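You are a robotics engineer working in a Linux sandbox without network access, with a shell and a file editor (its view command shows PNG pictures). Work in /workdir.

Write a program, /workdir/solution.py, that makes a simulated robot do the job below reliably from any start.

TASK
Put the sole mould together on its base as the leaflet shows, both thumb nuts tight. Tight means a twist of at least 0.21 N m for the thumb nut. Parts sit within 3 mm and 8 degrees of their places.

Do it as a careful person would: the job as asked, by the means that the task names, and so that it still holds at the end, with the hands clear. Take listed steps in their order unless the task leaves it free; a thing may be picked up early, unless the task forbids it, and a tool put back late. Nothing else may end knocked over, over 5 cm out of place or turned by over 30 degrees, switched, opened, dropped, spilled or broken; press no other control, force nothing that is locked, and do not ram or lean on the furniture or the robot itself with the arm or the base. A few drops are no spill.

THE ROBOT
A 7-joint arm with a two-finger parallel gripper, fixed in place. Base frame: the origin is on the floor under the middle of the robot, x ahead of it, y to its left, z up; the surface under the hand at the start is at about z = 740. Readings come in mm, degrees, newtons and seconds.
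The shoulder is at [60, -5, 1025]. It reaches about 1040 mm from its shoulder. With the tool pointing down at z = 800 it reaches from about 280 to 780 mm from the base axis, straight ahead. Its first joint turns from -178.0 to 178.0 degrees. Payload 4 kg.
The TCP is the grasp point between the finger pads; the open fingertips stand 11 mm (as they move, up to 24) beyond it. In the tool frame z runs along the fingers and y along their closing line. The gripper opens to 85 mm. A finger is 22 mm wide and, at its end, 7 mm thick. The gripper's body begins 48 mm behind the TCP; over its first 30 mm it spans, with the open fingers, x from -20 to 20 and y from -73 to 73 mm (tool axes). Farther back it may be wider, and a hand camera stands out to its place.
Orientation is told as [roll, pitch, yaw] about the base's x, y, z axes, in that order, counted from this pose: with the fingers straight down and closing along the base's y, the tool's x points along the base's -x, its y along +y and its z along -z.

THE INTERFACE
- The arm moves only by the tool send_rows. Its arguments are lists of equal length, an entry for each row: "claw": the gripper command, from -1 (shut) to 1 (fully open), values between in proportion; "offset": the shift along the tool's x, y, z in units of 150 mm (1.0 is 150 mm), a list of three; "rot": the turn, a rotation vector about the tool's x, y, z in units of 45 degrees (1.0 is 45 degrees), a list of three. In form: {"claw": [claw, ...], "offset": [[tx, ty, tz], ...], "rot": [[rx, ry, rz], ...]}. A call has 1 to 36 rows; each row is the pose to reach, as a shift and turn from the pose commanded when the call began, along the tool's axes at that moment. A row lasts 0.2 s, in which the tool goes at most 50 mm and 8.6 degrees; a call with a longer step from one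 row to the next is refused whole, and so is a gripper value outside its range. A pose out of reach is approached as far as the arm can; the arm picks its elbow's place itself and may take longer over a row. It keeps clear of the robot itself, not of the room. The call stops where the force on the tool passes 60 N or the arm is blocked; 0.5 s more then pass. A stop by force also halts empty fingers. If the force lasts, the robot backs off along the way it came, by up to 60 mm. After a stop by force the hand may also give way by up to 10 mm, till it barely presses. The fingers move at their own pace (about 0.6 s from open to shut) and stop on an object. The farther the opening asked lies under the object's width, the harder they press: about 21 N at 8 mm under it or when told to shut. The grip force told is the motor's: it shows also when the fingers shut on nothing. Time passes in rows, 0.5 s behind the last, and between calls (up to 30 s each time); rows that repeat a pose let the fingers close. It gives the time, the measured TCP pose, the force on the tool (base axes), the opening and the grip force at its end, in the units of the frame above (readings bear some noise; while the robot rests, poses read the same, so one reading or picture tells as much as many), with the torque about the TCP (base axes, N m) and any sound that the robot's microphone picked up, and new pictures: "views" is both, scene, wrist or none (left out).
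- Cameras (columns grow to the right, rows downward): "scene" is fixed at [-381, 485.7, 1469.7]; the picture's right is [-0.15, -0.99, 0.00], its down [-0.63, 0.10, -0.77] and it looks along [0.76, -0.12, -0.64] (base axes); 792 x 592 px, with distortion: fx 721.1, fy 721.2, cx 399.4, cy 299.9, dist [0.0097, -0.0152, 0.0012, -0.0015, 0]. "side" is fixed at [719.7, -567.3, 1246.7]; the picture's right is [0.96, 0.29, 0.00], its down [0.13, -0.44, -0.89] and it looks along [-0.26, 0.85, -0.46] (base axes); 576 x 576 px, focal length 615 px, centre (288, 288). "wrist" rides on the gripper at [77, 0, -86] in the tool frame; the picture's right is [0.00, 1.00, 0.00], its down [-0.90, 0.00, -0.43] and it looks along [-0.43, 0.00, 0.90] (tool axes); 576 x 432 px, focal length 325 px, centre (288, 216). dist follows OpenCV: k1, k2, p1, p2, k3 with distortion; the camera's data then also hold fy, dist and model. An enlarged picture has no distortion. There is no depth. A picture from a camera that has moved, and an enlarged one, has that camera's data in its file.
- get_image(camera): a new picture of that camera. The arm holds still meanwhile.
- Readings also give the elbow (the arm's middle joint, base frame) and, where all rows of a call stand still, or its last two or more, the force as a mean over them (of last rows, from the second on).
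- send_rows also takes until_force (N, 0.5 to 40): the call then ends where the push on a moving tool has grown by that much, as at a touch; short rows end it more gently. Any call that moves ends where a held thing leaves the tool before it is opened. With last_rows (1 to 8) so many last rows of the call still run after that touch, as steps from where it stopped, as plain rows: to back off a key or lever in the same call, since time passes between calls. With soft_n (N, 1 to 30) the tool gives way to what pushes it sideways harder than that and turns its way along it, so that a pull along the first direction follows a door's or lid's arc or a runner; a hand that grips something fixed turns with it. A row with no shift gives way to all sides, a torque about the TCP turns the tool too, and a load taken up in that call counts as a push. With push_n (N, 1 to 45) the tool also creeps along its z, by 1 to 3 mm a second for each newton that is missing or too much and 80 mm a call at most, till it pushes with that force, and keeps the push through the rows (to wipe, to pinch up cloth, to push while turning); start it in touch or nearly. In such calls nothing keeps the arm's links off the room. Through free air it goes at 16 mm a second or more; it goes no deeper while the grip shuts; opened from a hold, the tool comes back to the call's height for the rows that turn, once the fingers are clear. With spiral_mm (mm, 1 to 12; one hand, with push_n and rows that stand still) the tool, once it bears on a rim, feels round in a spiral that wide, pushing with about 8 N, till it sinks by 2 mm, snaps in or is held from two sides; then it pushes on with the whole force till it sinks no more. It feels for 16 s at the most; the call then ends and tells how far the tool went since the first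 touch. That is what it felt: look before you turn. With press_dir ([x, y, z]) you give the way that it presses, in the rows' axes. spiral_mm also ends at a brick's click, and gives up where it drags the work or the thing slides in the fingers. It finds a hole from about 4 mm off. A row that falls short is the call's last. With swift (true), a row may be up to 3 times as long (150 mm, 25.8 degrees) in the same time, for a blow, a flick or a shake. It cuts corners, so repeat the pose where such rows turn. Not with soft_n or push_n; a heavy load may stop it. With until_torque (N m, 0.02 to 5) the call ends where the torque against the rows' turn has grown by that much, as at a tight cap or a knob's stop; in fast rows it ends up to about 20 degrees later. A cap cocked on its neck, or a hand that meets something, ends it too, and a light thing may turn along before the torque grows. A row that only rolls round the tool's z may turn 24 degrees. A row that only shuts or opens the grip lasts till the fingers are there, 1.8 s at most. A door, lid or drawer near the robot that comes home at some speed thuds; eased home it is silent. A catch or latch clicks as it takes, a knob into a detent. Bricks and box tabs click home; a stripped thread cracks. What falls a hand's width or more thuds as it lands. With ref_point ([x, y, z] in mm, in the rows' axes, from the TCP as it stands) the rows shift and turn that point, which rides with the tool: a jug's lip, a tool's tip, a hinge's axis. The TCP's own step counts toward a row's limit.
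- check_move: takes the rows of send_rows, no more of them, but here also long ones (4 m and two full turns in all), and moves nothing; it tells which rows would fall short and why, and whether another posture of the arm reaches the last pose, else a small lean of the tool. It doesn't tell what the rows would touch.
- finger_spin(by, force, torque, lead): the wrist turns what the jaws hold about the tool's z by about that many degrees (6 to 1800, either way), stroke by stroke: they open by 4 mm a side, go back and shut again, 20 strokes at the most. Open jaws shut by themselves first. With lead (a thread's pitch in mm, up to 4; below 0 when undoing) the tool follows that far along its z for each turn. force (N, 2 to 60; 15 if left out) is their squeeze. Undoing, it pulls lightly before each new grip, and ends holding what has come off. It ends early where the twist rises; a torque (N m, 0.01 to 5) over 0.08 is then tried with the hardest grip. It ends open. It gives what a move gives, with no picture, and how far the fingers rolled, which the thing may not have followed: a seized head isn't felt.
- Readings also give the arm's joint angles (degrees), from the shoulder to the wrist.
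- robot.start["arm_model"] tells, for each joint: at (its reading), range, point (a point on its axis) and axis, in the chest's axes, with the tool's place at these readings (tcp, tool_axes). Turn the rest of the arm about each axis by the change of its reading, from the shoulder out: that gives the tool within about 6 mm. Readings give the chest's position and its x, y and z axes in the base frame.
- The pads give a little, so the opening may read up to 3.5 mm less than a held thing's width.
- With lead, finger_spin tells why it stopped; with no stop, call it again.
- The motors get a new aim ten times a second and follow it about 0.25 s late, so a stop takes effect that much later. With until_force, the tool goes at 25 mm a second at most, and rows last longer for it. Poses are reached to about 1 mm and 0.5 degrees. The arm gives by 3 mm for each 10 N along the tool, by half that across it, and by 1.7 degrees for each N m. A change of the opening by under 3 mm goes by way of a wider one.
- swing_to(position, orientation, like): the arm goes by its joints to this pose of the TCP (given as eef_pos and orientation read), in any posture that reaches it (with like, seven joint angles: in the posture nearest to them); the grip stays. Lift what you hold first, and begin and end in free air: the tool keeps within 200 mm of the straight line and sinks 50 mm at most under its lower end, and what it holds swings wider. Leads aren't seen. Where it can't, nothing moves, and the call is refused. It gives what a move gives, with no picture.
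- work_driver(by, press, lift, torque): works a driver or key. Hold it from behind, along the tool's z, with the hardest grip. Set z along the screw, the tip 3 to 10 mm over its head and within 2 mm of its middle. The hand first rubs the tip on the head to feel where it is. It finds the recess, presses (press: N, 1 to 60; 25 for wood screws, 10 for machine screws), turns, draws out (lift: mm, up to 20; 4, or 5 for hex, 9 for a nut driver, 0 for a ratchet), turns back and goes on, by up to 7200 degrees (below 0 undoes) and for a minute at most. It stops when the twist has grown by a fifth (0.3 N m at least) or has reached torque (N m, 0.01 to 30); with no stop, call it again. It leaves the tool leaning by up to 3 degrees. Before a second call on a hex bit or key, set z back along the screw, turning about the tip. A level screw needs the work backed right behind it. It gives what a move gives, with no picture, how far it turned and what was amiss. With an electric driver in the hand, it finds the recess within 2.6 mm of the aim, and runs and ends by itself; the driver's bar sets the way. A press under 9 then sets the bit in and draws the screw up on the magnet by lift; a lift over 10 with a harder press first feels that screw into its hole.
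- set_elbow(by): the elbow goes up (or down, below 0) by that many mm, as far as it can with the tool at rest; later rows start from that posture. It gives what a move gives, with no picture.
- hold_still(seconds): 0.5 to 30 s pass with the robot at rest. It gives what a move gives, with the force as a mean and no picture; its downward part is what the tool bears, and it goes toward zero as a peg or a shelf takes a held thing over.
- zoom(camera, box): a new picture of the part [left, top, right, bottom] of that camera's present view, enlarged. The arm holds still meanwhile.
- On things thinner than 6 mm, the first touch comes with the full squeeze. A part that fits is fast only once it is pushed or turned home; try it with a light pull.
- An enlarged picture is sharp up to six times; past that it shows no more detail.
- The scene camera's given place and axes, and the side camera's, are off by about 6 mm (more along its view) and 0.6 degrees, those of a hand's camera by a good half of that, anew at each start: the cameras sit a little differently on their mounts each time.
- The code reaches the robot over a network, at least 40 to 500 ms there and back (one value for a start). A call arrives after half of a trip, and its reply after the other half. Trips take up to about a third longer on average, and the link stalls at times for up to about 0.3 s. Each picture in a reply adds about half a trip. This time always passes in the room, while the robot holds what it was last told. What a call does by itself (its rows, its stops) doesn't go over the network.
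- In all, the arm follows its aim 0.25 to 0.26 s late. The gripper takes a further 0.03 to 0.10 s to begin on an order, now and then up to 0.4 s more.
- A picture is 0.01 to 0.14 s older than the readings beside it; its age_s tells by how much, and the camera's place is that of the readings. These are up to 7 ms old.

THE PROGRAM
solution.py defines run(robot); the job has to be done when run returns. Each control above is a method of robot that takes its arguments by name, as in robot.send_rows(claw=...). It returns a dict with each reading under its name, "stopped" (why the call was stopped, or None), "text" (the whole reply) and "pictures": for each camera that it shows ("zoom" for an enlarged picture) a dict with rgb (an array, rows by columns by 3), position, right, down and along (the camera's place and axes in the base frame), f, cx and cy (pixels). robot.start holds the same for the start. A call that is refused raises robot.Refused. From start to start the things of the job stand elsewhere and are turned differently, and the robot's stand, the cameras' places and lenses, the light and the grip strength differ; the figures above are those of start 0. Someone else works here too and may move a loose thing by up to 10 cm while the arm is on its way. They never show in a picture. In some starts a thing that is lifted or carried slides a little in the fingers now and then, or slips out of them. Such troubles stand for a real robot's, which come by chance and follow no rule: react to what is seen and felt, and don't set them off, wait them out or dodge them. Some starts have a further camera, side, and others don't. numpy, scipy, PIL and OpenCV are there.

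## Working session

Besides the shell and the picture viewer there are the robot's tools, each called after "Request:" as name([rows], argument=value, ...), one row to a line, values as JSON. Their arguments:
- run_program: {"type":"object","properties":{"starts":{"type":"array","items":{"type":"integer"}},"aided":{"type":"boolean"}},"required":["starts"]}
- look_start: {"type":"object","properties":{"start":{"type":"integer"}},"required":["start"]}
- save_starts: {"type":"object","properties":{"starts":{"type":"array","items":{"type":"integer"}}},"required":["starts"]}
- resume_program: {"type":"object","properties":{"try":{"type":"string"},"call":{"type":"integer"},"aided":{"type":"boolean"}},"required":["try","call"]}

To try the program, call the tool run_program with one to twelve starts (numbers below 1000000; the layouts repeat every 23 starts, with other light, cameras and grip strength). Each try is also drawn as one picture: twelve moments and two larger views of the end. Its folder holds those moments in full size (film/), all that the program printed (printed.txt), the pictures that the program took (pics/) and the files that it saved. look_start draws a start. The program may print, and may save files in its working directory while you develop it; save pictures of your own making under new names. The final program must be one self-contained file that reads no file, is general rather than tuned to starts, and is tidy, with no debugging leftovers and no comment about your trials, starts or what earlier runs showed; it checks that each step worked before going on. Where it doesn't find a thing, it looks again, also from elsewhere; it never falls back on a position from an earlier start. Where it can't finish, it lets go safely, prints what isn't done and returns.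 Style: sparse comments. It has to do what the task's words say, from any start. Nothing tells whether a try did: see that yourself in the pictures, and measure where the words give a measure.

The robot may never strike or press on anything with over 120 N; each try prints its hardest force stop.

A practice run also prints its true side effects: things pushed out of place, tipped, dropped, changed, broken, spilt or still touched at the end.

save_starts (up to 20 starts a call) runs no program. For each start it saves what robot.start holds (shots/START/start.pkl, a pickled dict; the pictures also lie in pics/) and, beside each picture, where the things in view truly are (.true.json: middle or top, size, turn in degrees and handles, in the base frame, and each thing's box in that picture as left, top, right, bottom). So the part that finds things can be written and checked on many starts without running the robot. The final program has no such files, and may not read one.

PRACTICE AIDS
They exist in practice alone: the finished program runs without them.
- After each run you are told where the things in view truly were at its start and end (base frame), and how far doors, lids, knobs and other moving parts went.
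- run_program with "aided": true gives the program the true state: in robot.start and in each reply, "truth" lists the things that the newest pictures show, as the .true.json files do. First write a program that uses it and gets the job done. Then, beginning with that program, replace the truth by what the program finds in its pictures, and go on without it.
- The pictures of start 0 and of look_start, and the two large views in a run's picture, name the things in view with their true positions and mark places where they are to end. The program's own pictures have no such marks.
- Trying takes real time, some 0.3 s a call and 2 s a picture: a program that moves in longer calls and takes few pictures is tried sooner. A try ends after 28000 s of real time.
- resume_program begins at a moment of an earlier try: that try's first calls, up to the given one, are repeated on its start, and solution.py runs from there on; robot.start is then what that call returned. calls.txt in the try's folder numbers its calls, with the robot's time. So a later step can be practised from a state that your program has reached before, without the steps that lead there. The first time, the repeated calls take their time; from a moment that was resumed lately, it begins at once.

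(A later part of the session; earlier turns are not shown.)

```bash
cd /workdir/dev; cat c_shapes.py e_plan.py g_run.py m1.py dbg.py
```

```text
# ---------------------------------------------------------------- parts

def disc(r, x=0.0, y=0.0):
    a = (np.arange(48) + 0.5) * np.pi / 24
    return np.c_[x + r * np.cos(a), y + r * np.sin(a)]


def slab(length, width, r, x=0.0, y=0.0):
    return disc(r, x, y) + np.sign(disc(1)) * [length / 2 - r, width / 2 - r]


def pairs(*numbers):
    return np.reshape(numbers, (-1, 2)).astype(float)


def lifted(xy, z):
    return np.c_[xy, np.full(len(xy), float(z))]


def trace(polygon):
    """Points spread along a closed polygon, and the outward normals there."""
    sides = np.roll(polygon, -1, 0) - polygon
    ends = np.r_[0, np.cumsum(norm(sides))]
    count = int(np.clip(ends[-1], 20, 70 + ends[-1] / 5))
    at = (np.arange(count) + 0.5) * ends[-1] / count
    i = np.searchsorted(ends, at) - 1
    along = sides[i] / norm(sides[i])[:, None]
    sense = np.sign(cv2.contourArea(polygon.astype(np.float32), True))
    return polygon[i] + along * (at - ends[i])[:, None], sense * along[:, ::-1] * [1, -1]


class Prism:
    """An upright piece of a part; holes are (x, y, radius), marks are polygons on its top alone."""

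    def __init__(self, outline, low, high, holes=(), marks=(), shows='top sides foot'):
        self.outline, self.low, self.high, self.shows = outline, low, high, shows
        self.holes = [disc(r, x, y) for x, y, r in holes]
        self.rim = trace(outline)
        self.inner = [trace(p) for p in [*self.holes, *marks]]
        sides = np.roll(outline, -1, 0) - outline
        self.walls = sides[:, ::-1] * [1, -1] / norm(sides)[:, None] * np.sign(cv2.contourArea(outline.astype(np.float32), True))
        self.sharp = (self.walls * np.roll(self.walls, 1, 0)).sum(1) < 0.7
        self.corners = np.vstack([lifted(outline, low), lifted(outline, high)])
        self.levels = np.linspace(low, high, 2 + int((high - low) / 2.5))

    def edges(self, eye):
        """Points, directions and kinds (0 rim, 1 hole or mark, 2 side) of the edges turned to the eye."""
        (xy, out), far, lines = self.rim, norm(eye), []
        wall = ((eye[:2] - xy) * out).sum(1) * max(self.high - self.low, 6 * (eye[2] < 0.7 * far)) > 1.5 * far
        for name, z, rise, inner in (('top', self.high, eye[2] - self.high, self.inner),
                                     ('foot', self.low, self.low - eye[2], self.inner[:len(self.holes)])):
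            if name in self.shows:
                lines.append((xy, out, z, 0) if rise > 0 else (xy[wall], out[wall], z, 2))
            lines += [(p, n, z, 1) for p, n in inner if rise > 0.3 * far]
        rows = [np.column_stack([lifted(p, z), -n[:, 1], n[:, 0], np.tile([0, kind], (len(p), 1))]) for p, n, z, kind in lines]
        if 'sides' in self.shows and norm(eye[:2]) > (0.6 if self.sharp.any() else 0.25) * far:
            facing = ((eye[:2] - self.outline) * self.walls).sum(1) > 0
            uprights = self.outline[(facing != np.roll(facing, 1)) | (facing & self.sharp)]
            rows += [[(x, y, z, 0, 0, 1, 2) for z in np.arange(self.low + 1, self.high - 0.5, 1.5)] for x, y in uprights]
        return np.vstack([np.zeros((0, 7)), *rows])


class Shape:
    """A kind of part, its origin on its underside. Its face is the prism that it is known by.

    Grips are (x, y, closing direction, width, height of the fingertips); turns counts its equal headings,
    0 for a round part; entry is how high over its seat it meets its guides.
    """

    def __init__(self, name, colour, prisms, grips=(), entry=0, turns=1, face=0, spot=None):
        self.name, self.colour, self.grips, self.entry, self.turns, self.spot = name, colour, grips, entry, turns, spot
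        self.face = prisms[face]
        self.prisms = sorted(prisms, key=lambda p: -p.high)
        self.height = self.prisms[0].high
        self.drop = max([0] + [-grip[4] for grip in grips])
        self.reach = max(norm(p.outline).max() for p in prisms)
        grid = np.linspace(-self.reach, self.reach, 25 if self.reach > 50 else 13)
        depth = {(x, y): min([cv2.pointPolygonTest(self.face.outline.astype(np.float32), (x, y), True)] +
                             [-cv2.pointPolygonTest(h.astype(np.float32), (x, y), True) for h in self.face.holes])
                 for x in grid for y in grid}
        self.skin = np.array([p for p, d in depth.items() if d > 1.2])
        self.corners = np.vstack([p.corners for p in prisms])
        self.middle = np.array([*self.skin.mean(0), self.height / 2])
        self.size = norm(self.corners - self.middle).max()
        self.surface = np.vstack([lifted(self.skin, z) for z in (self.face.low, self.face.high)] +
                                 [lifted(p.rim[0][::2], z) for p in prisms for z in np.linspace(p.low, p.high, 2 + int(p.high - p.low) // 6)])


def sole_piece(name, x, y, outline, holes, grips, entry=12, colour='grey', height=12):
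    """A flat part that is given in the base's axes, and its place on the base."""
    prism = Prism(outline - [x, y], 0, height, [(a - x, b - y, r) for a, b, r in holes])
    shape = Shape(name, colour, [prism], [(a - x, b - y, *rest) for a, b, *rest in grips], entry)
    shape.seat = shift(x, y)
    return shape


PIN_HOLES = [(x, y) for x in (-74, 74) for y in (-36, 36)]
STUDS = [(-104, 0), (104, 0)]
DOWELS = [(-61, -2, 18.7), (-47, -2, 18.7), (-27, -7, 8.7), (-3, 6, 8.7), (22, 14, 8.7), (22, -14, 8.7),
          (51, 13, 8.7), (51, -7, 8.7)]
PLATE = 20.0
PRINTS = {'grey': slab(78, 10, 1, 0, -55.5), 'brass': pairs(104, -43, 104, -57, 124, -50)}

BASE = Shape('base', 'navy', [
    Prism(slab(256, 124, 3), 0, PLATE, [(x, y, 5.3) for x, y in PIN_HOLES], [PRINTS['brass']]),
    *[Prism(disc(3.9, x, y), PLATE, PLATE + 52, shows='') for x, y in STUDS],
    *[Prism(disc(2.5, x, y), PLATE, PLATE + h, shows='') for x, y, h in DOWELS]], spot=(110, -50, 'brass'))
HEEL = sole_piece('heel insert', -55, -2, pairs(
    -70.4, 10.7, -72.1, 8.6, -73.7, 5.6, -74.8, 1.8, -75.2, -1.5, -75.1, -3.5, -73.8, -8.6, -72.3, -11.9, -69.9, -14.8,
    -66.9, -17.1, -62.8, -19, -55.6, -20.6, -49.3, -21.1, -34.7, -20.9, -34.7, 15.1, -40.9, 16.5, -48.4, 17.3,
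    -51.8, 17.3, -59.2, 16.2, -62.5, 15.4, -67, 13.4),
    [(-61, -2, 3), (-47, -2, 3)], [(-49, -1.9, 90, 38.4, 2.5), (-55, -2, 0, 40.5, 2.5)], 19)
WAIST = sole_piece('waist insert', -15, -3, pairs(
    3, 20, -3.8, 15.7, -7.3, 13.9, -11.1, 12.6, -15, 11.8, -19, 11.6, -22.5, 11.9, -33.3, 14.3, -33.3, -20.9,
    -26.3, -20.9, -18.8, -21.8, -7.7, -23.7, 3, -26.1),
    [(-27, -7, 3), (-3, 6, 3), (-15, -2, 6.6)], [(-21.5, -4.3, 85, 36, 2.5), (-15.15, -3, 0, 36.3, 2.5)])
BALL = sole_piece('ball insert', 22, 0, pairs(
    39.4, 28.5, 32.8, 28.4, 18.4, 26.6, 13.9, 25.5, 10.3, 24.1, 7.1, 22.5, 4.6, 20.9, 4.6, -26.6, 10.6, -27.9,
    13.8, -28.2, 18.3, -28.2, 33, -26.6, 39.4, -25.2),
    [(22, 14, 3), (22, -14, 3)], [(24, -0.2, 97, 54.7, 2.5), (22, 0, 0, 34.8, 2.5)])
TOE = sole_piece('toe insert', 58, 2, pairs(
    65.7, 22.6, 60.6, 24.8, 55.2, 26.3, 44.1, 28, 41, 28.2, 41, -24.6, 45, -23.1, 51, -20.4, 55.1, -18.3, 58.9, -16,
    62.4, -13.5, 65.9, -10.6, 68.8, -7.6, 71.5, -3.9, 73.7, 1.1, 74.8, 4.7, 75.2, 6.5, 75.2, 9.1, 73.7, 13.9,
    71.8, 17.4, 69.2, 20.3),
    [(51, 13, 3), (51, -7, 3)], [(58.1, 6, 0, 34.2, 2.5), (45.1, 1.3, 81, 52.2, 2.5)])
RED = sole_piece('red side frame', 0, 36, pairs(
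    -90, 48, -90, 0.7, -77, 0.7, -75, 6.6, -72.6, 10.6, -68.1, 14.5, -62.1, 17.1, -56.1, 18.2, -48.1, 18.6, -38.1, 17.4,
    -23.1, 13.7, -19.1, 13.3, -15.1, 13.5, -11.2, 14.4, -8.2, 15.6, 6.8, 24.3, 12.9, 26.9, 17.9, 28.1, 34.9, 30.2,
    39.9, 30.3, 55.9, 27.9, 62.9, 25.6, 67, 23.7, 69.9, 21.7, 73.4, 17.8, 75, 14.8, 76.7, 9.8, 76.7, 5.8, 75.6, 0.7,
    90, 0.7, 90, 48),
    [(-74, 36, 5.8), (74, 36, 5.8)], [(-16, 30.65, 90, 34.7, 14.5)], 36, 'red', 24)
BLUE = sole_piece('blue side frame', 0, -36, pairs(
    90, -48, 90, -0.9, 75, -0.9, 72.9, -5.3, 70.8, -8.3, 67.2, -12.1, 64.4, -14.5, 56.4, -19.8, 44.3, -25.5,
    39.3, -27.2, 33.3, -28.5, 17.2, -30.2, 10.2, -29.6, -3.7, -26.3, -22.8, -23.2, -29.9, -22.9, -51.8, -23.1,
    -55.8, -22.6, -62.8, -21.1, -65.8, -19.8, -70.7, -16.4, -73.3, -13.5, -75.4, -9.5, -76.7, -4.5, -77, -0.9,
    -90, -0.9, -90, -48),
    [(-74, -36, 5.8), (74, -36, 5.8)], [(17, -38.5, 90, 19.2, 14)], 36, 'blue', 24)
CORE = Shape('heel core', 'orange', [Prism(slab(27.6, 19.6, 5), 0, 9, [(-7, 0, 3.1), (7, 0, 3.1)])],
             [(0, 0, 90, 19.6, 2), (0, 0, 0, 27.6, 2)], 7, turns=2)
LID = Shape('lid', 'grey', [
    Prism(slab(236, 96, 4), 0, 8, [(x, y, 5.7) for x, y in PIN_HOLES] + [(x, y, 5.2) for x, y in STUDS]),
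    Prism(slab(60, 32, 4), 8, 24, [(0, 0, 5.57)])], [(0, 0, 90, 32, 10.5), (0, 0, 0, 60, 10.5)], 28, turns=2)
PLUG = Shape('size plug', 'brass', [Prism(disc(5.6), 20, 20.8, shows='top'), Prism(disc(5.85), 0.6, 20, shows='sides foot')],
             [(0, 0, 0, 11.8, 13.5)], 12, turns=0)
PIN = Shape('guide pin', 'grey', [Prism(disc(3.6), 48, 51, shows='top'), Prism(disc(5), 2, 48, shows='sides foot')],
            [(0, 0, 0, 10, 33)], 15, turns=0)
BUSH = Shape('sprue bush', 'brass', [Prism(disc(10.8), 14.8, 25.6, marks=[disc(5.7)]), Prism(disc(4.8), 0.3, 14, shows='sides foot')],
             [(0, 0, 0, 22, 16)], 14, turns=0)
WASHER = Shape('washer', 'grey', [Prism(disc(11), 0, 4, [(0, 0, 4.4)], shows='top foot')],
               [(0, 0, 0, 22, -1.5), (0, 0, 0, 22, 0.7)], 20, turns=0)
NUT = Shape('thumb nut', 'black', [Prism(disc(14.05), 6, 16, [(0, 0, 4.3)]), Prism(disc(10), 0, 6, [(0, 0, 4.3)], shows='foot')],
            [(0, 0, 0, 28, 4)], 10, turns=0)
RACK = Shape('rack', 'wood', [Prism(slab(200, 100, 4), 0, 20, [(75, -25, 6)]),
                              *[Prism(slab(10, 32, 1, x, -25), 20, 27.2, shows='') for x in (-49, 11)]])
REVERSIBLE = (CORE, WASHER)
RACKED = {PIN: [(x, 25, 4) for x in (-75, -25, 25, 75)], WASHER: [(x, -25, 27.3) for x in (-49, 11)]}

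# In the leaflet's order: the part, the part that takes it, and its seat there.
STEPS = [(WAIST, BASE, raised(WAIST.seat, PLATE)), (HEEL, BASE, raised(HEEL.seat, PLATE)),
         (TOE, BASE, raised(TOE.seat, PLATE)), (BALL, BASE, raised(BALL.seat, PLATE)),
         (CORE, BASE, shift(-54, -2, PLATE + 12)), (PLUG, WAIST, shift(0, 1, 0)),
         *[(PIN, BASE, shift(x, y, 4.7)) for x, y in PIN_HOLES],
         (BLUE, BASE, raised(BLUE.seat, PLATE)), (RED, BASE, raised(RED.seat, PLATE)),
         (LID, BASE, shift(z=PLATE + 24)), (BUSH, LID, shift(z=10)),
         *[(WASHER, BASE, shift(x, y, PLATE + 32)) for x, y in STUDS],
         *[(NUT, BASE, shift(x, y, PLATE + 36)) for x, y in STUDS]]


# ---------------------------------------------------------------- planning

TILTS = (0, 8, -8, 16, 24, -16, 32, 40, 48, 56)
LEANS = (0, 7, -7, 14, -14, 20, -20)
HAND_BLOCKS = [block((38, -45, 45, -62), (46, -46, 46, -200)), block((16, -18, 18, -70), (16, -18, 18, -100)) + [78, 0, 0],
               block((12, -18, 18, -95), (12, -18, 18, -125)) - [50, 0, 0], block((20, -48, 48, -145), (20, -48, 48, -170)) + [60, 0, 0]]
BARRED = 100
GROUND_LOW, GROUND_CELL = np.array([-1000.0, -1100.0]), 5.0


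class Thing:
    """A part in the room; once mounted, its place is kept against its host."""

    def __init__(self, shape, place, host=None, fallen=False):
        self.shape, self.place, self.host, self.fallen = shape, place, host, fallen

    @property
    def pose(self):
        return self.host.pose @ self.place if self.host else self.place


@lru_cache(None)
def hand_points(opening):
    weights = [np.kron([1 - c, c], np.kron([1 - a, a], [1 - b, b]))
               for a in np.linspace(0, 1, 6) for b in (0, 0.5, 1) for c in (0, 0.1, 0.3, 0.6, 1)]
    y, tip = opening / 2, tip_reach(opening)
    knuckle = block((14, y + 10, y + 29, tip - 44), (16, y, y + 31, tip - 60))
    return np.vstack([np.array(weights) @ corners for corners in [*finger_blocks(opening), knuckle, knuckle * [1, -1, 1], *HAND_BLOCKS]])


def layers(prism, T):
    """Flat polygons that make up a prism as it is seen from above."""
    if abs(T[2, 2]) < 0.5:
        corners = apply(T, prism.corners)
        return [lifted(cv2.convexHull(corners[:, :2].astype(np.float32))[:, 0], corners[:, 2].max())]
    return [apply(T, lifted(prism.outline, z)) for z in (prism.levels if slant(T) > 3 else [prism.high])]


def stamp(mask, polygons, low, cell, value=1):
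    for polygon in polygons:
        cv2.fillPoly(mask, [np.round((polygon[:, :2] - low) * 8 / cell).astype(np.int32)], value, shift=3)
    return mask


class Relief:
    """The heights of the things round a place, and the grips that have failed. What isn't seen to be table may be a wall."""

    def __init__(self, things, centre, table, off_table, fumbles):
        self.low, self.table, self.off_table, self.fumbles = centre[:2] - 220, table, off_table, fumbles
        self.heights = np.full((440, 440), table, np.float32)
        for thing in (t for t in things if norm(t.pose[:2, 3] - centre[:2]) < 400):
            axis = thing.pose[:3, 2]
            slope = axis[:2] / axis[2] if abs(axis[2]) >= 0.5 else np.zeros(2)
            for layer in (layer for prism in thing.shape.prisms for layer in layers(prism, thing.pose)):
                row, column = np.nonzero(stamp(np.zeros((440, 440), np.uint8), [layer], self.low, 1))
                top = layer[0, 2] - (np.c_[column, row] + self.low - layer[0, :2]) @ slope
                self.heights[row, column] = np.maximum(self.heights[row, column], top)
        self.near, self.wide = (cv2.dilate(self.heights, cv2.getStructuringElement(cv2.MORPH_ELLIPSE, (n, n))) for n in (3, 9))
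        self.solid = cv2.erode(self.heights, cv2.getStructuringElement(cv2.MORPH_ELLIPSE, (9, 9)))

    def under(self, points, heights):
        column, row = np.clip(np.round(points[:, :2] - self.low).astype(int), 0, 439).T
        return heights[row, column]

    def outside(self, points):
        """How far the points are from what is known to be table."""
        return sample(self.off_table, (points[:, :2] - GROUND_LOW) / GROUND_CELL + 0.5)

    def cost(self, T, opening):
        """What it takes to put the tool there: BARRED or more if it can't be done."""
        effort = max(strain(T), strain(raised(T, 70)))
        if effort > 1.15:
            return BARRED * effort
        points = apply(T, hand_points(round(opening)))
        near, wide = ((self.under(points, heights) - points[:, 2]).max() for heights in (self.near, self.wide))
        outside = self.outside(points)
        wall = np.max((outside > 5) * (self.table + 20 + 1.4 * outside - points[:, 2]))
        tried = sum(apart(T, F) < 30 and abs(T[:3, 1] @ F[:3, 1]) > 0.9 and T[:3, 2] @ F[:3, 2] > 0.97 for F in self.fumbles)
        return BARRED * (near > 0.3) + 0.6 * (wide > 0.3) + min(wall / 20, 2) + 0.3 * effort + 10 * max(effort - 0.9, 0) + 1.5 * tried ** 2


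def headings(shape):
    return [turn(z=a) for a in range(0, 360, 360 // shape.turns if shape.turns else 15)]


def holds(shape, leans=(0,)):
    """The tool's poses on a part, with the width that it grips and how awkward each one is."""
    for tilt, lean, (rank, (x, y, direction, width, tip)) in product(TILTS, leans, enumerate(shape.grips)):
        height = (2 + abs(np.sin(np.radians(lean))) * (width / 2 + 6) if lean else tip) + 11 * abs(np.sin(np.radians(tilt)))
        for flip in (90, -90) if shape.turns == 1 else (90,):
            fingers = flat(x, y, height, direction + flip) @ DOWN @ shift(0.18 * tilt) @ turn(x=lean) @ turn(y=tilt)
            yield fingers @ shift(z=-tip_reach(width)), width, 0.5 * rank + max(tilt / 16, -tilt / 7) + abs(lean) / 3


class Plan:
    """How to take a part from its pose to a seat or, with none given, just to lift it."""

    def __init__(self, shape, pose, source, seat=None, target=None):
        self.cost = np.inf
        for grip, width, awkward in holds(shape, LEANS if seat is None and shape in (RED, BLUE) else (0,)):
            if awkward >= self.cost:
                continue
            cost, i, gap = min((source.cost(pose @ spin @ grip, width + gap) + 3 / gap, i, gap)
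                               for i, spin in enumerate(headings(shape)) for gap in (16, 8))
            cost += awkward + (0 if seat is None else drop_off(shape, seat, inv(grip), width, target)[0])
            if cost < self.cost:
                self.cost, self.spin, self.grip, self.width, self.opening = cost, headings(shape)[i], grip, width, width + gap

    def pick(self, pose):
        return pose @ self.spin @ self.grip


def drop_off(shape, seat, hold, width, relief):
    """The cost of putting a held part on the seat, the heading that is best for it and the room to open."""
    cost, i, gap = min((relief.cost(raised(seat @ spin @ inv(hold), shape.drop), width + gap - 6) + 2 / gap, i, gap)
                       for i, spin in enumerate(headings(shape)) for gap in (10, 4))
    return cost, seat @ headings(shape)[i], gap


def stroke(nut, relief):
    """The tool's first and last hold on a nut for one clockwise stroke, as a pose and an angle."""
    options = []
    for grip, width, awkward in holds(NUT):
        costs = [relief.cost(nut @ spin @ grip, width + 12) for spin in headings(NUT)]
        for first in range(24):
            for count in range(3, 13):
                worst = max(costs[first - k] for k in range(count + 1))
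                options.append((worst + awkward + 12 / count, 15 * count, headings(NUT)[first] @ grip))
    return min(options, key=lambda option: option[0])


def vantage(target, distance, roll, tilt):
    """A pose of the tool from which its camera sees the target over the fingers."""
    camera = tool_pose(target, roll, tilt) @ CAMERA
    camera[:3, 3] = target
    T = camera @ shift(0, 0.1 * distance, -distance) @ inv(CAMERA)
    for _ in range(30):
        if strain(T) > 0.85:
            T = shift(*polar(radius(T[:3, 3]) * 0.96 + 20, azimuth(T[:3, 3]), T[2, 3]) - T[:3, 3]) @ T
    return T



def run(robot):
    job = Job(robot)
    try:
        job.survey()
        job.assemble()
    except (Stuck, robot.Refused) as reason:
        print(f'Giving up: {reason}.')
    job.withdraw()
    print('Not done: ' + ', '.join(job.undone()) + '.' if job.undone() else 'The mould is together and both thumb nuts are tight.')
_run = run
def run(robot):
    try:
        _run(Counting(robot))
    except SystemError as e:
        print('CAP', e)
    print('end', round(time.time() - T0))
import pickle, time, sys
np.set_printoptions(precision=1, suppress=True, linewidth=220)
LOG = []
_vi = View.__init__
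def _init(self, picture, width, mount, light=None):
    _vi(self, picture, width, mount, light); self.n = len(LOG)
    LOG.append(self.n)
    pickle.dump(dict(pic=picture, width=width, mount=mount, light=light), open(f'v{self.n:03d}.pkl', 'wb'))
View.__init__ = _init
CALLS = [0]
class Counting:
    def __init__(self, robot): self._r = robot; self.start = robot.start; self.Refused = robot.Refused
    def __getattr__(self, name):
        f = getattr(self._r, name)
        def g(**k):
            if CALLS[0] > 1600 or time.time() - T0 > 4500: raise SystemError('cap')
            r = f(**k); CALLS[0] += 1
            st = r.get('stopped')
            extra = [l for l in r['text'].splitlines() if l != st and any(w in l.lower() for w in ('sound', 'short', 'reach', 'heard'))]
            if st and 'as much as was asked' not in st or extra: log('    !', CALLS[0], name, st, extra, r.get('eef_pos'))
            return r
        return g
def log(*a):
    with open('log.txt', 'a') as f: _print(*a, file=f)
_print = print
def print(*a):
    _print(CALLS[0], *a); log('>>>', CALLS[0], *a)
FITS = []; STEP = [-1]; T0 = time.time()
def note(self, what, *a):
    arm = self.arm; tag = f'{CALLS[0]:3d} {what:7s}'
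    if a and isinstance(a[0], Fit):
        f = a[0]; ref = a[1].pose if isinstance(a[1], Thing) else f.view.tool @ a[1]
        FITS.append(dict(what=what, n=f.view.n, shape=f.shape.name, guess=ref, pose=f.pose, q=f.quality, load=arm.load)); pickle.dump(FITS, open('fits.pkl', 'wb'))
        extra = ('F', arm.force, np.array(arm.reply['wrist_torque']) * 100, 'w', arm.width) if what == 'held' else ()
        log(tag, f'v{f.view.n} {f.shape.name} q{f.quality:.2f} u{f.support:.2f} s{f.seen:.2f}', unscrew(inv(ref) @ f.pose), *extra)
    elif what == 'plan':
        p = a[0]; log(tag, f'cost {p.cost:.2f} w{p.width} tilt {slant(p.grip @ DOWN):.0f} lean {np.degrees(np.arcsin(p.grip[2, 1])):.0f} open {p.opening}', '' if a[1] else 'RELAY')
    elif what == 'regrip':
        t, p = a; log(tag, t.shape.name, f'cost {p.cost:.1f} left {p.left} w {p.width} open {p.opening} pick tilt {slant(p.pick(t.pose) @ DOWN):.0f} roll {roll_of(p.pick(t.pose)):.0f} put tilt {slant(p.rest @ p.grip @ DOWN):.0f}')
        pickle.dump(dict(pose=t.pose, shape=t.shape.name), open(f'regrip{CALLS[0]}.pkl', 'wb'))
    elif what == 'found':
        log(tag, f'v{len(LOG) - 1}', a[0], *[f'{m:.2f} {p} {s}' for m, p, s in a[1]]); save_state(self, f'f{CALLS[0]}')
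    elif what == 'inspect':
        log(tag, f'v{len(LOG) - 1}', a[0], ' '.join(f'{m:.2f}' for m in a[1]), *a[2:])
    elif what == 'seen':
        log(tag, f'v{a[0].n}', a[1].shape.name, unscrew(inv(a[2]) @ a[1].pose)[[0, 1, 5]], a[1].pose[:3, 3])
    elif what == 'step':
        STEP[0] += 1; save_state(self, STEP[0]); log('==', STEP[0], a[0].name, round(time.time() - T0))
    elif what == 'stock':
        log(tag, f'v{len(LOG)}', 'missing', [s.name for s in SEARCH_ORDER if self.missing(s)]); save_state(self, f'c{CALLS[0]}')
    elif a and isinstance(a[0], np.ndarray) and a[0].shape == (4, 4):
        log(tag, 'err', arm.pose[:3, 3] - a[0][:3, 3], unscrew(inv(a[0]) @ arm.pose)[3:], 'F', arm.force, 'w', arm.width, arm.reply['grip_force'], 't', arm.reply['t'], *a[1:])
    else: log(tag, *a)
Job.note = note
SHAPES = {s.name: s for s in list(globals().values()) if isinstance(s, Shape)}
def save_state(job, step):
    d = {k: v for k, v in job.__dict__.items() if k not in ('robot', 'arm', 'things', 'base', 'off_table', 'views', 'held', 'tight', 'regrip')}
    d['arm'] = {k: v for k, v in job.arm.__dict__.items() if k not in ('robot', 'reply')}
    d['reply'] = {k: v for k, v in job.arm.reply.items() if k != 'pictures'}
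    d['things'] = [(t.shape.name, t.place, job.things.index(t.host) if t.host else None) for t in job.things]
    d['calls'] = CALLS[0]; d['step'] = step
    pickle.dump(d, open(f'state{step}.pkl', 'wb'))
def load_state(robot):
    import base64, zlib
    d = pickle.loads(zlib.decompress(base64.b64decode(STATE)))
    job = Job.__new__(Job); job.robot = robot; job.arm = Arm.__new__(Arm); job.arm.__dict__.update(d.pop('arm')); job.arm.robot = robot; job.arm.reply = d.pop('reply')
    T = d.pop('things'); job.things = [Thing(SHAPES[n], p) for n, p, h in T]; job.held = None
    for t, (n, p, h) in zip(job.things, T): t.host = None if h is None else job.things[h]
    job.base = job.things[0]; CALLS[0] = d.pop('calls'); step = d.pop('step'); job.__dict__.update(d)
    job.take_stock([])
    return job, step
STATE = None
```

```bash
cd /workdir/dev; cat d_vision.py; cat e10.py e11.py; cat ../tmp/w3.py ../tmp/lib.py
```

```text
# ---------------------------------------------------------------- vision

CAMERA = shift(76.7, 0, -86.5) @ turn(y=-25.5) @ turn(z=90)
# log(red / green), log(blue / green), tolerance, least and most brightness against the table
COLOURS = {'table': (-0.19, -0.13, 0.11, 0.2, 3), 'grey': (0.01, 0.04, 0.16, 0.55, 9), 'navy': (-0.06, 0.17, 0.16, 0, 0.9),
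           'black': (0, 0.1, 0.2, 0, 0.7), 'blue': (-0.33, 0.33, 0.22, 0, 9), 'red': (0.7, -0.06, 0.3, 0, 9),
           'orange': (0.55, -0.55, 0.27, 0, 9), 'brass': (0.15, -0.8, 0.42, 0, 9), 'wood': (0.27, -0.3, 0.18, 0, 9)}
LEVEL = np.array([30, 30, 0.001, 0.001, 0.001, 20])
FREE = np.array([10, 10, 10, 20, 20, 20])
NUDGES = [screw(step) for step in 0.01 * np.eye(6)]


def block(*spans):
    """Corners of a block from (half x, least y, most y, z) cross-sections."""
    return np.array([(x, y, z) for half, a, b, z in spans for x in (-half, half) for y in (a, b)], float)


def finger_blocks(width):
    y, tip = width / 2, tip_reach(width)
    blocks = [block((11, y, y + 7.5, tip), (11, y, y + 13, tip - 38)),
              block((14, y + 3, y + 19, tip - 34), (20, 8 + y / 3, 52 + y / 2, -62))]
    return blocks + [b * [1, -1, 1] for b in blocks]


def sample(image, uv, border=0):
    count = uv.size // 2
    places = np.resize(np.clip(uv - 0.5, -9, 9999).astype(np.float32), (count // 256 + 1, 256, 2))
    values = cv2.remap(image, places, None, cv2.INTER_LINEAR, borderValue=border)
    return values.reshape(-1, *image.shape[2:])[:count].reshape(uv.shape[:-1] + image.shape[2:])


class View:
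    """A picture of the hand's camera. The mount is the camera's true place against its told one."""
    tolerance = 0.65

    def __init__(self, picture, width, mount, light=None):
        self.told = np.eye(4)
        self.told[:3] = np.c_[picture['right'], picture['down'], picture['along'], picture['position']]
        self.f, self.centre, self.width = picture['f'], np.array([picture['cx'], picture['cy']]), width
        rgb = picture['rgb'].astype(np.float32) + 4
        self.size = np.array(rgb.shape[1::-1])
        self.glow = cv2.GaussianBlur((rgb / 128) ** 2.2, (0, 0), 0.8)
        soft = np.log(cv2.GaussianBlur(rgb, (0, 0), 1.2))
        self.chroma = np.dstack([soft[..., 0] - soft[..., 1], soft[..., 2] - soft[..., 1], soft[..., 1]])
        green = (self.chroma[..., :2].max(2) < -0.03) & (self.chroma[..., :2].sum(2) < -0.2)
        self.light = np.array([-0.19, -0.13, 4.9]) if light is None else light.copy()
        if green.mean() > 0.15:
            self.light = np.median(self.chroma[green], axis=0)
        self.masks = {}
        self.remount(mount)

    def remount(self, mount):
        self.pose = self.told @ mount
        self.eye = self.pose[:3, 3]
        self.tool = self.told @ inv(CAMERA)
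        self.hand = np.zeros(self.size[::-1], np.uint8)
        for corners in finger_blocks(self.width):
            cv2.fillConvexPoly(self.hand, cv2.convexHull(self.project(apply(self.tool, corners)).astype(np.int32)), 1)

    def project(self, points):
        local = (points - self.eye) @ self.pose[:3, :3]
        return self.centre + self.f * local[..., :2] / np.maximum(local[..., 2:], 10)

    def ground(self, uv, z):
        rays = np.c_[(uv - self.centre) / self.f, np.ones(len(uv))] @ self.pose[:3, :3].T
        return self.eye + rays * (z - self.eye[2]) / np.minimum(rays[:, 2:], -0.2)

    def colour(self, name):
        if name not in self.masks:
            a, b, tolerance, least, most = COLOURS[name]
            c = self.chroma - (self.light - [*COLOURS['table'][:2], 0]).astype(np.float32)
            near, bright = np.hypot(c[..., 0] - a, np.maximum(c[..., 1], -0.9) - b) < tolerance, np.exp(c[..., 2])
            self.masks[name] = near & (bright > least) & (bright < most)
        return (self.masks[name] & (self.hand == 0)).astype(np.float32)

    def cover(self, mask, prism, T):
        for z in prism.levels:
            cv2.fillPoly(mask, [self.project(apply(T, lifted(prism.outline, z))).astype(np.int32)], 1)

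    def skyline(self, things):
        """For each pixel, the height at which the fingers or one of these things block the view."""
        heights = np.zeros(self.size[::-1], np.float32)
        layers = [apply(t.pose, lifted(p.outline, z)) for t in things for p in t.shape.prisms for z in p.levels]
        for layer in sorted(layers, key=lambda layer: layer[:, 2].mean()):
            cv2.fillPoly(heights, [self.project(layer).astype(np.int32)], layer[:, 2].mean())
        return np.maximum(heights, self.hand * np.float32(9999))

    def hidden(self, bodies=(), above=0):
        """The pixels taken up by the fingers and by the pieces of these things that rise above a height."""
        mask = self.hand.copy()
        for body in bodies:
            for prism in body.shape.prisms:
                if apply(body.pose, prism.corners)[:, 2].max() > above:
                    self.cover(mask, prism, body.pose)
        return cv2.dilate(mask, np.ones((5, 5), np.uint8))

    def edges(self, shape, T, hidden, floor=0):
        """The shape's edges that are in sight above the floor, and the share of its rims and holes they make up."""
        mask, eye, rows, total = hidden.copy(), apply(inv(T), self.eye), [], 0
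        kinds = 2 if slant(T) < 45 else 3
        for prism in sorted(shape.prisms, key=lambda p: abs(np.clip(eye[2], p.low, p.high) - eye[2])):
            edges = prism.edges(eye)
            points = apply(T, edges[:, :3])
            uv = self.project(points)
            inside = (uv > 3).all(1) & (uv < self.size - 3).all(1)
            rows.append(edges[inside & (sample(mask, uv, 1) == 0) & (points[:, 2] > floor)])
            total += (edges[:, 6] < kinds).sum()
            self.cover(mask, prism, T)
        rows = np.vstack(rows)
        return rows, (rows[:, 6] < kinds).sum() / max(total, 1)

    def nearest_edges(self, points, directions, span):
        """For each point, the picture's edge across its direction: place, normal and whether there is one."""
        uv = self.project(points)
        along = self.project(points + 0.01 * directions) - uv
        along /= norm(along)[:, None] + 1e-12
        normals = along[:, ::-1] * [-1, 1]
        steps = np.arange(-span - 1, span + 1.01, 0.5)
        line = uv[:, None] + normals[:, None] * steps[:, None]
        strips = [sample(self.glow, np.clip(line + k * along[:, None], 0.5, self.size - 0.5)) for k in (-1, 0, 1)]
        profile = sum(strips) / 3
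        slope = norm(profile[:, 2:] - profile[:, :-2]) / 1.73
        askew = norm(strips[2] - strips[0])[:, 2:-2] / 3.46
        before, here, after = slope[:, :-2], slope[:, 1:-1], slope[:, 2:]
        contrast = 41 * here / profile[:, 2:-2].mean(2) ** 0.77
        peak = (here >= before) & (here > after) & (contrast > 2) & (askew < 0.6 * here)
        merit = peak * np.sqrt(np.minimum(contrast, 25)) * np.exp(-0.5 * (steps[2:-2] / span) ** 2)
        i = np.arange(len(uv)), merit.argmax(1)
        offset = steps[2:-2][i[1]] + 0.25 * (before - after)[i] / np.minimum((before + after - 2 * here)[i], -1e-9)
        found = peak[i]
        return uv + normals * np.where(found, offset, 0)[:, None], normals, found


class Match:
    """A shape's edges in a view, each with the picture's nearest edge within some pixels."""

    def __init__(self, view, hidden, shape, T, floor, span, stage):
        self.view, self.scale = view, view.f / norm(T[:3, 3] - view.eye)
        self.pixels = np.geomspace(max(span * self.scale, 2.5), max(1.35 + view.tolerance, 0.6 * self.scale), 4)[stage]
        edges, self.seen = view.edges(shape, T, hidden, floor)
        self.points, self.kinds = edges[:, :3], edges[:, 6]
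        if len(edges):
            self.marks, self.normals, self.found = view.nearest_edges(
                apply(T, self.points), edges[:, 3:6] @ T[:3, :3].T, self.pixels)

    def miss(self, T):
        return ((self.view.project(apply(T, self.points)) - self.marks) * self.normals).sum(1)

    def good(self, T):
        return self.found & (abs(self.miss(T)) < self.view.tolerance + 0.25 * self.scale)


class Fit:
    """A shape's pose drawn onto the edges in a view and in more (view, hidden) pairs.

    Slack is how far it may stray, in its own axes.
    """

    def __init__(self, view, shape, guess, slack=LEVEL, hidden=None, span=3.0, floor=0, more=()):
        sights = [(view, view.hidden() if hidden is None else hidden), *more]
        stiffness = np.diag(1 / np.square(np.array(slack, float) * [1, 1, 1, 1, 1, 1 if shape.turns else 1e-4]))
        self.shape, self.view, self.pose, self.quality, self.support = shape, view, guess, 0.0, 0.0
        for stage in range(4):
            matches = [Match(*sight, shape, self.pose, floor, span, stage) for sight in sights]
            self.seen, self.matches = np.mean([m.seen for m in matches]), [m for m in matches if len(m.points) >= 10]
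            if not self.matches:
                return
            found, pixels = self.join(lambda m: m.found), self.join(lambda m: m.pixels + 0 * m.kinds)
            for _ in range(4):
                miss = self.miss(self.pose)
                slopes = np.array([self.miss(self.pose @ nudge) - miss for nudge in NUDGES]) / 0.01
                weighted = slopes * found / (1 + (4 * miss / pixels) ** 2)
                strayed = unscrew(inv(guess) @ self.pose)
                self.pose = self.pose @ screw(-np.linalg.solve(weighted @ slopes.T + stiffness,
                                                               weighted @ miss + stiffness @ strayed))
        good, kinds = self.join(lambda m: m.good(self.pose)), self.join(lambda m: m.kinds)
        shares = [good[kinds == kind].mean() for kind in (0, 1) if (kinds == kind).sum() > 8]
        self.support = good.mean()
        self.quality = float(np.mean(shares) + min(shares)) / 2 if shares else 0.0

    def join(self, values):
        return np.concatenate([values(match) for match in self.matches])

    def miss(self, T):
        return self.join(lambda m: m.miss(T))

    def tint(self, colour, xy, z):
        uv = self.view.project(apply(self.pose, lifted(xy, z)))
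        seen = sample(self.view.hand, uv, 1) == 0
        return sample(self.view.colour(colour), uv)[seen].mean() if seen.any() else 0.5

    def looks_right(self):
        shape = self.shape
        spot = not shape.spot or self.tint(shape.spot[2], disc(1.5, *shape.spot[:2]), shape.face.high) > 0.6
        return spot and self.tint(shape.colour, shape.skin, shape.face.high) > 0.5


def plan_view(view, low, high, cell, z):
    """A grid on the height z, and where its points are in the picture."""
    grid = np.dstack(np.meshgrid(*(np.arange(a, b + cell, cell) for a, b in zip(low, high)), [z]))
    return grid[..., :2], view.project(grid)


def likely_places(view, shape, z, cell, near, within):
    """Groups of places that have the shape's colour and, in a wide search, the table or the rack round them."""
    top = z + shape.face.high
    corners = view.ground(view.size * pairs(0, 0, 1, 0, 0, 1, 1, 1), top)[:, :2]
    low, high = np.maximum(corners.min(0), view.eye[:2] - 450), np.minimum(corners.max(0), view.eye[:2] + 450)
    xy, uv = plan_view(view, low, high, 2 * cell, top)
    window = (2 * int(min(shape.reach * 0.3, 15) / cell) + 1,) * 2
    likely = cv2.blur(sample(view.colour(shape.colour), uv), window) > (0.6 if len(shape.skin) > 150 else 0.3)
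    if near is not None:
        likely &= norm(xy - near[:2]) < within
    if within > 30 and likely.any():
        ring = view.project(lifted(disc(shape.reach + 12)[::3], 0) + lifted(xy[likely], top)[:, None])
        clear = view.colour('table') + view.colour('wood') + view.colour('navy') * (shape is PIN) + view.hand * np.float32(0.4)
        likely[likely] = sample(clear, ring, 0.4).mean(1) > 0.45
    count, groups = cv2.connectedComponents(cv2.dilate(likely.astype(np.uint8), np.ones((3, 3))))
    return [xy[groups == k] for k in range(1, count)]


def edge_maps(tone, seen, width):
    """For twelve directions of the normal, how well an edge runs by each pixel."""
    gx, gy = (cv2.Sobel(tone, cv2.CV_32F, k, 1 - k) / 8 for k in (1, 0))
    xx, xy, yy = (gx * gx).sum(2), (gx * gy).sum(2), (gy * gy).sum(2)
    angle, strength, square = np.arctan2(2 * xy, xx - yy) / 2, np.sqrt(xx + yy), np.ones((3, 3))
    strength = (strength > 0.75 * cv2.dilate(strength, square)) * np.clip((strength - 2) / 6, 0, 1) * cv2.erode(seen, square)
    maps = [cv2.dilate(strength * cv2.pow(np.cos(angle - k * np.pi / 12), 12), np.ones((width, width))) for k in range(12)]
    return np.array([np.maximum(cv2.GaussianBlur(m, (width, width), 0), 0.4 * (1 - seen)) for m in maps])


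def level_matches(view, shape, z, cell, places):
    """The level poses at these places that agree best with the picture's edges and colours."""
    top, margin = z + shape.face.high, cell * (int(shape.reach / cell) + 4)
    low = places.min(0) - margin
    xy, uv = plan_view(view, low, places.max(0) + margin, cell, top)
    stride = np.array([1, xy.shape[1]])
    at = np.round((places - low) / cell).astype(int) @ stride
    seen = 1 - sample(view.hidden().astype(np.float32), uv, 1)
    skin = np.maximum(sample(view.colour(shape.colour), uv), 0.5 * (1 - seen)).ravel()
    blur = max(0.3, 0.4 * cell * view.f / (view.eye[2] - top))
    tone = 170 * sample(cv2.GaussianBlur(view.glow, (0, 0), blur), uv) ** 0.25
    answers = edge_maps(tone, seen, 3).reshape(12, -1)

    def cells(xy, yaw):
        return np.round(xy @ turn(z=yaw)[:2, :2].T / cell).astype(int) @ stride

    def response(lines, yaw, spots):
        xy, normals = (np.vstack(part) for part in zip(*lines))
        xy, normals = xy[::1 + len(xy) // 40], normals[::1 + len(xy) // 40]
        bins = np.round(np.arctan2(normals[:, 1], normals[:, 0]) * 12 / np.pi + yaw / 15).astype(int) % 12
        return answers[bins, spots[:, None] + cells(xy, yaw)].mean(1)

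    scored = []
    for yaw in np.arange(0, 360 / shape.turns, min(12, 130 * cell / shape.reach)) if shape.turns else [0.0]:
        tint = skin[at[:, None] + cells(shape.skin[::1 + len(shape.skin) // 20], yaw)].mean(1)
        keep = np.flatnonzero(tint > 0.6)
        if not len(keep):
            continue
        score = response([shape.face.rim], yaw, at[keep])
        if shape.face.inner:
            score = 0.6 * score + 0.4 * response(shape.face.inner, yaw, at[keep])
        score *= 0.6 + 0.4 * tint[keep]
        scored += [(score[i], *places[keep[i]], yaw) for i in np.argsort(-score)[:20] if score[i] > 0.4]
    best = []
    for score, x, y, yaw in sorted(scored, reverse=True):
        if len(best) < 4 and all(np.hypot(x - a, y - b) > 5 * cell or abs(wrap((yaw - c) * shape.turns)) > 30
                                 for _, a, b, c in best):
            best.append((score, x, y, yaw))
    return [flat(x, y, z, yaw) for score, x, y, yaw in best if score > 0.75 * best[0][0]]


def find(view, shape, z, slack=LEVEL, near=None, within=np.inf, hidden=None, floor=0):
    """The fits of the shape standing on the height z, the surest first."""
    cell, hidden = 2.0 if shape.reach > 50 else 1.0, view.hidden() if hidden is None else hidden
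    guesses = [T for places in likely_places(view, shape, z, cell, near, within)
               for T in level_matches(view, shape, z, cell, places)]
    if slack[2] > 1:
        guesses = [max((Fit(view, shape, raised(T, dz), slack, hidden, 6) for dz in (-8, 0, 8)), key=lambda f: f.quality).pose for T in guesses]
    fits = [Fit(view, shape, T, slack, hidden, floor=floor) for T in guesses]
    return sorted((f for f in fits if f.quality > 0.55 and f.seen > 0.5 and f.looks_right()), key=lambda f: -f.quality)


def calibrate(fits):
    """The camera's mount and the base's pose that agree best with fits of the base from several sides."""
    first = fits[0].pose

    def base(v):
        return flat(*first[:3, 3] + v[6:9], heading(first) + v[9])

    def misses(v):
        for fit in fits:
            fit.view.pose = fit.view.told @ screw(v)
            fit.view.eye = fit.view.pose[:3, 3]
        return np.concatenate([*[fit.miss(base(v))[fit.matches[0].found] for fit in fits], v[:6] / [15, 15, 15, 2, 2, 2]])

    v = least_squares(misses, least_squares(misses, np.zeros(10), loss='soft_l1').x, loss='cauchy', f_scale=0.5).x
    return screw(v), base(v), np.median(abs(misses(v)))


import traceback
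SETS = [(5, 1, 6, 16), (6, 13, 3, 14), (16, 5, 10, 0), (13, 7, 2, 12), (14, 17, 5, 6), (4, 11, 13, 6)]
def truth_of(job, shape, place):
    T = job.robot._r.get_image(camera='wrist').get('truth', []) + job.robot._r.get_image(camera='scene').get('truth', [])
    c = [o for o in T if o['name'].split()[-1] == shape.name.split()[-1]]
    if not c: return None
    o = min(c, key=lambda o: norm(o['centre'][:2] - place[:2]))
    return o['centre'], 'tilt', o['tilt'], 'yaw', o['yaw']
def run(robot):
    job = Job(Counting(robot)); arm = job.arm
    job.survey()
    seed = int(abs(robot.start['eef_pos'][0]) * 10) + SEED
    rng = np.random.default_rng(seed)
    _admit = job.admit
    def admit(shape, pose):
        _admit(shape, pose); t = job.things[-1]; m = apply(t.pose, shape.middle)
        log('   admit', shape.name, m, 'slant', round(slant(t.pose)), 'fallen', t.fallen, 'TRUE', truth_of(job, shape, m))
    job.admit = admit
    def stand(shape):
        for _ in range(8):
            if job.missing(shape): job.search(shape)
            f = [t for t in job.of(shape) if t.fallen]
            if not f: return
            job.stand_up(f[0])
        raise Stuck('rounds')
    for k in PICK(rng, seed):
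        shape = STEPS[k][0]; t0 = time.time(); log('==', shape.name, round(t0 - T0))
        try:
            job.insist(job.fetch, shape, job.base.pose @ shift(z=40))
            a = arm.aim[:3, 3]; b = apply(job.base.pose, [rng.uniform(-70, 70), rng.uniform(-30, 30), 0])
            p = a + (b - a) * min(1, rng.uniform(0.0, 1.3)); p = polar(min(radius(p), 680), azimuth(p), 0)
            T = job.clear(tool_pose(p + [0, 0, 780], rng.choice([-80, 80]), rng.uniform(0, 40) if shape.reach < 50 else 0))
            job.move(T); arm.load = 0
            arm.follow([shift(*rng.normal(0, 8, 2)) @ T] * 3, 85)
            log('   dropped', p[:2], truth_of(job, shape, p))
            job.insist(stand, shape)
            m = apply(job.things[-1].pose, shape.middle)
            print('OK', shape.name, m[:2], truth_of(job, shape, m), round(time.time() - t0), 's')
        except SystemError:
            print('CAP'); break
        except Exception as e:
            print('FAIL', shape.name, repr(e)); log(traceback.format_exc()); arm.load = 0; arm.resync(); job.move(job.clear(arm.aim), 85)
            if job.missing(shape): job.things.append(Thing(shape, shift(0, 0, 0), job.base)); job.things[-1].place = shift(0, 0, -500)
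SEED = 0
PICK = lambda rng, seed: SETS[seed % len(SETS)]
class Dropping(Counting):
    pending = False
    def __init__(self, robot):
        Counting.__init__(self, robot); self.rng = np.random.default_rng(int(abs(robot.start['eef_pos'][0]) * 10) + SEED)
        self.steps = set(self.rng.choice(CHOICE, COUNT, replace=False).tolist()); log('drops at', sorted(self.steps))
    def send_rows(self, **k):
        send = Counting.__getattr__(self, 'send_rows')
        if Dropping.pending and len(k['claw']) > 9:
            Dropping.pending = False; self.steps.discard(STEP[0])
            r = min(int(self.rng.integers(7, 17)), len(k['claw'])); w = min(1, (Dropping.width + 14) / 42.5 - 1)
            a = send(claw=k['claw'][:r - 2] + [w] * 2, offset=k['offset'][:r], rot=k['rot'][:r], views='none')
            log('   DROP', a['eef_pos'])
            return send(claw=[-1] * 3, offset=[[0, 0, 0]] * 3, rot=[[0, 0, 0]] * 3, views='none')
        return send(**k)
_take = Job.take
def take(self, thing, seat):
    out = _take(self, thing, seat)
    Dropping.pending = STEP[0] in self.robot.steps; Dropping.width = self.arm.width
    return out
Job.take = take
_admit = Job.admit
def admit(self, shape, pose):
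    _admit(self, shape, pose); t = self.things[-1]
    log('   admit', shape.name, apply(t.pose, shape.middle), 'slant', round(slant(t.pose)), 'fallen', t.fallen)
Job.admit = admit
_run = run
def run(robot):
    try:
        _run(Dropping(robot))
    except SystemError as e:
        print('CAP', e)
    print('end', round(time.time() - T0))
SEED, COUNT, CHOICE = 0, 6, list(range(18))
from lib import *
tl=lambda R:(round(np.degrees(np.arctan2(R[2, 0], -R[2, 2]))),round(np.degrees(np.arcsin(R[2,1]))))
def test(job,shape,pose,txt=''):
    th=Thing(shape,pose); job.things.append(th); t=time.time()
    p=Regrip(shape,pose,job.relief(pose),job.relief(pose,th)); job.things.remove(th)
    print(txt,shape.name,f'cost {p.cost:.1f}',*(() if p.cost>1e3 else (f'left {p.left} w {p.width:.1f} open {p.opening:.1f} pick',tl(p.pick(pose)),'roll',round(roll_of(p.pick(pose))),'put',tl(p.rest@p.grip))),f'{time.time()-t:.1f}s',flush=True)
job=state('026_start9','f158'); test(job,TOE,flipped(TOE,flat(376,406,job.table,0)) if 0 else Search([load('026_start9',n) for n in (44,45,46)],TOE,job.things,job.relief(shift(381,406,0))).best()[0].pose)
job=state('026_start5','f81') if glob.glob('/workdir/runs/026_start5/statef81.pkl') else state('026_start5','f*'); test(job,TOE,flat(462,502,job.table,15))
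job=state('025_start6'); job.things=[t for t in job.things if t.shape is not BLUE]; test(job,BLUE,pickle.load(open('fr.pkl','rb')))
B=job.base.pose
test(job,BLUE,B@shift(0,62+12.5,0),'along base')
test(job,RED,B@shift(0,-62-12.5,0),'along base')
for sh in (PIN,PLUG,NUT,BUSH,WASHER):
    rest=rests(sh)[2][1]; r=sh.reach
    test(job,sh,B@shift(0,62+r+.3,0)@rest,'along base')
    test(job,sh,B@shift(0,62+sh.height/2+.3,0)@turn(z=90)@rest,'end to base')
    test(job,sh,B@shift(0,62+r+.3,0),'upright at base')
job.things=[job.base]
for sh in (PLUG,PIN,NUT,BUSH,HEEL):
    rest=rests(sh)[2][1]
    for r in (440,550,660):
        c=[Regrip(sh,flat(*polar(r,0,job.table),yaw)@rest,*[job.relief(shift(*polar(r,0,0)))]*2).cost for yaw in range(0,360,45)]
        print(sh.name,r,np.array(c),flush=True)
import pickle,sys,time,glob
src=''.join(open('/workdir/dev/'+f).read() for f in ('a_base.py','b_arm.py','c_shapes.py','d_vision.py','e_plan.py','e2_fallen.py','f_job.py'))
exec(compile(src,'lib','exec'))
from mont import mont
np.set_printoptions(precision=2,suppress=True,linewidth=200)
def paint(view,rgb,bodies=(),s=1,hand=True,hidden=None):
    im=cv2.resize(rgb[...,::-1],None,fx=s,fy=s,interpolation=cv2.INTER_CUBIC)
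    if hand:
        for c in cv2.findContours(view.hand,cv2.RETR_LIST,cv2.CHAIN_APPROX_NONE)[0]: cv2.polylines(im,[(c*s).astype(np.int32)],True,(255,255,0))
    for shape,T in bodies:
        e,_=view.edges(shape,T,view.hand if hidden is None else hidden)
        for u,k in zip(view.project(apply(T,e[:,:3]))*s-.5,e[:,6]):
            cv2.circle(im,(int(u[0]*16),int(u[1]*16)),10,[(0,0,255),(255,0,255),(0,255,255)][int(k)],-1,cv2.LINE_AA,4)
    return im
M0=screw([2.22,0.09,4.52,0.05,0,0.12])
def load(run,n):
    d=pickle.load(open(sorted(glob.glob(f'/workdir/runs/{run}*'))[0]+f'/v{n:03d}.pkl','rb')); v=View(d['pic'],d['width'],d['mount'],d['light']); v.rgb=d['pic']['rgb']; return v
def crop(f,size=380,zoom=1.3,marks=True):
    v,s=f.view,f.shape
    c=v.project(apply(f.pose,[0,0,s.height/2])); h=int(max(20,max(s.reach,s.height*.4)*v.f/norm(v.eye-f.pose[:3,3])*zoom)); k=size/2/h
    A=np.array([[k,0,size/2-k*(c[0]-.5)-.5],[0,k,size/2-k*(c[1]-.5)-.5]])
    im=cv2.warpAffine(v.rgb[...,::-1],A,(size,size),flags=cv2.INTER_CUBIC)
    P=lambda u:tuple((((u-c)*k+size/2-.5)*16).astype(int).tolist())
    if hasattr(f,'matches') and f.matches: m_=f.matches[0]; f.points,f.marks,f.found=m_.points,m_.marks,m_.found
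    if hasattr(f,'points'):
        for u,m,ok in zip(v.project(apply(f.pose,f.points)),f.marks,f.found):
            if ok and marks: cv2.line(im,P(u),P(m),(0,255,0),1,cv2.LINE_AA,4)
            cv2.circle(im,P(u),16,(0,0,255) if ok else (255,0,0),-1,cv2.LINE_AA,4)
    cv2.putText(im,f'{f.quality:.2f}',(5,size-8),0,.6,(255,255,255),2)
    return im
SH={s.name:s for s in list(globals().values()) if isinstance(s,Shape)}
def fits(run):
    return pickle.load(open(sorted(glob.glob(f'/workdir/runs/{run}*'))[0]+'/fits.pkl','rb'))
def show(v,shape,T,size=380,zoom=1.3,text='',hidden=None,floor=0):
    f=Fit.__new__(Fit); f.view,f.shape,f.pose,f.quality=v,shape,T,0
    e,_=v.edges(shape,T,v.hidden() if hidden is None else hidden,floor); f.points=e[:,:3]; f.found=np.ones(len(e),bool); f.marks=np.zeros((len(e),2))
    im=crop(f,size,zoom,False); im[-28:,:60]=0; cv2.putText(im,text,(5,size-8),0,.5,(255,255,255),1); return im
def state(run,name=None):
    f=sorted(glob.glob(f'/workdir/runs/{run}/state{name or "c*"}.pkl'))[0]; d=pickle.load(open(f,'rb'))
    job=Job.__new__(Job); T=d['things']; job.things=[Thing(SH[n],p) for n,p,h in T]
    for t,(n,p,h) in zip(job.things,T): t.host=None if h is None else job.things[h]
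    job.base=job.things[0]; job.table=d["table"]; job.fumbles=[]; job.ground=d['ground']; job.mount=d['mount']
    solid=cv2.morphologyEx(job.ground,cv2.MORPH_CLOSE,np.ones((9,9))); job.off_table=cv2.distanceTransform(1-solid,cv2.DIST_L2,3)*GROUND_CELL
    return job
```

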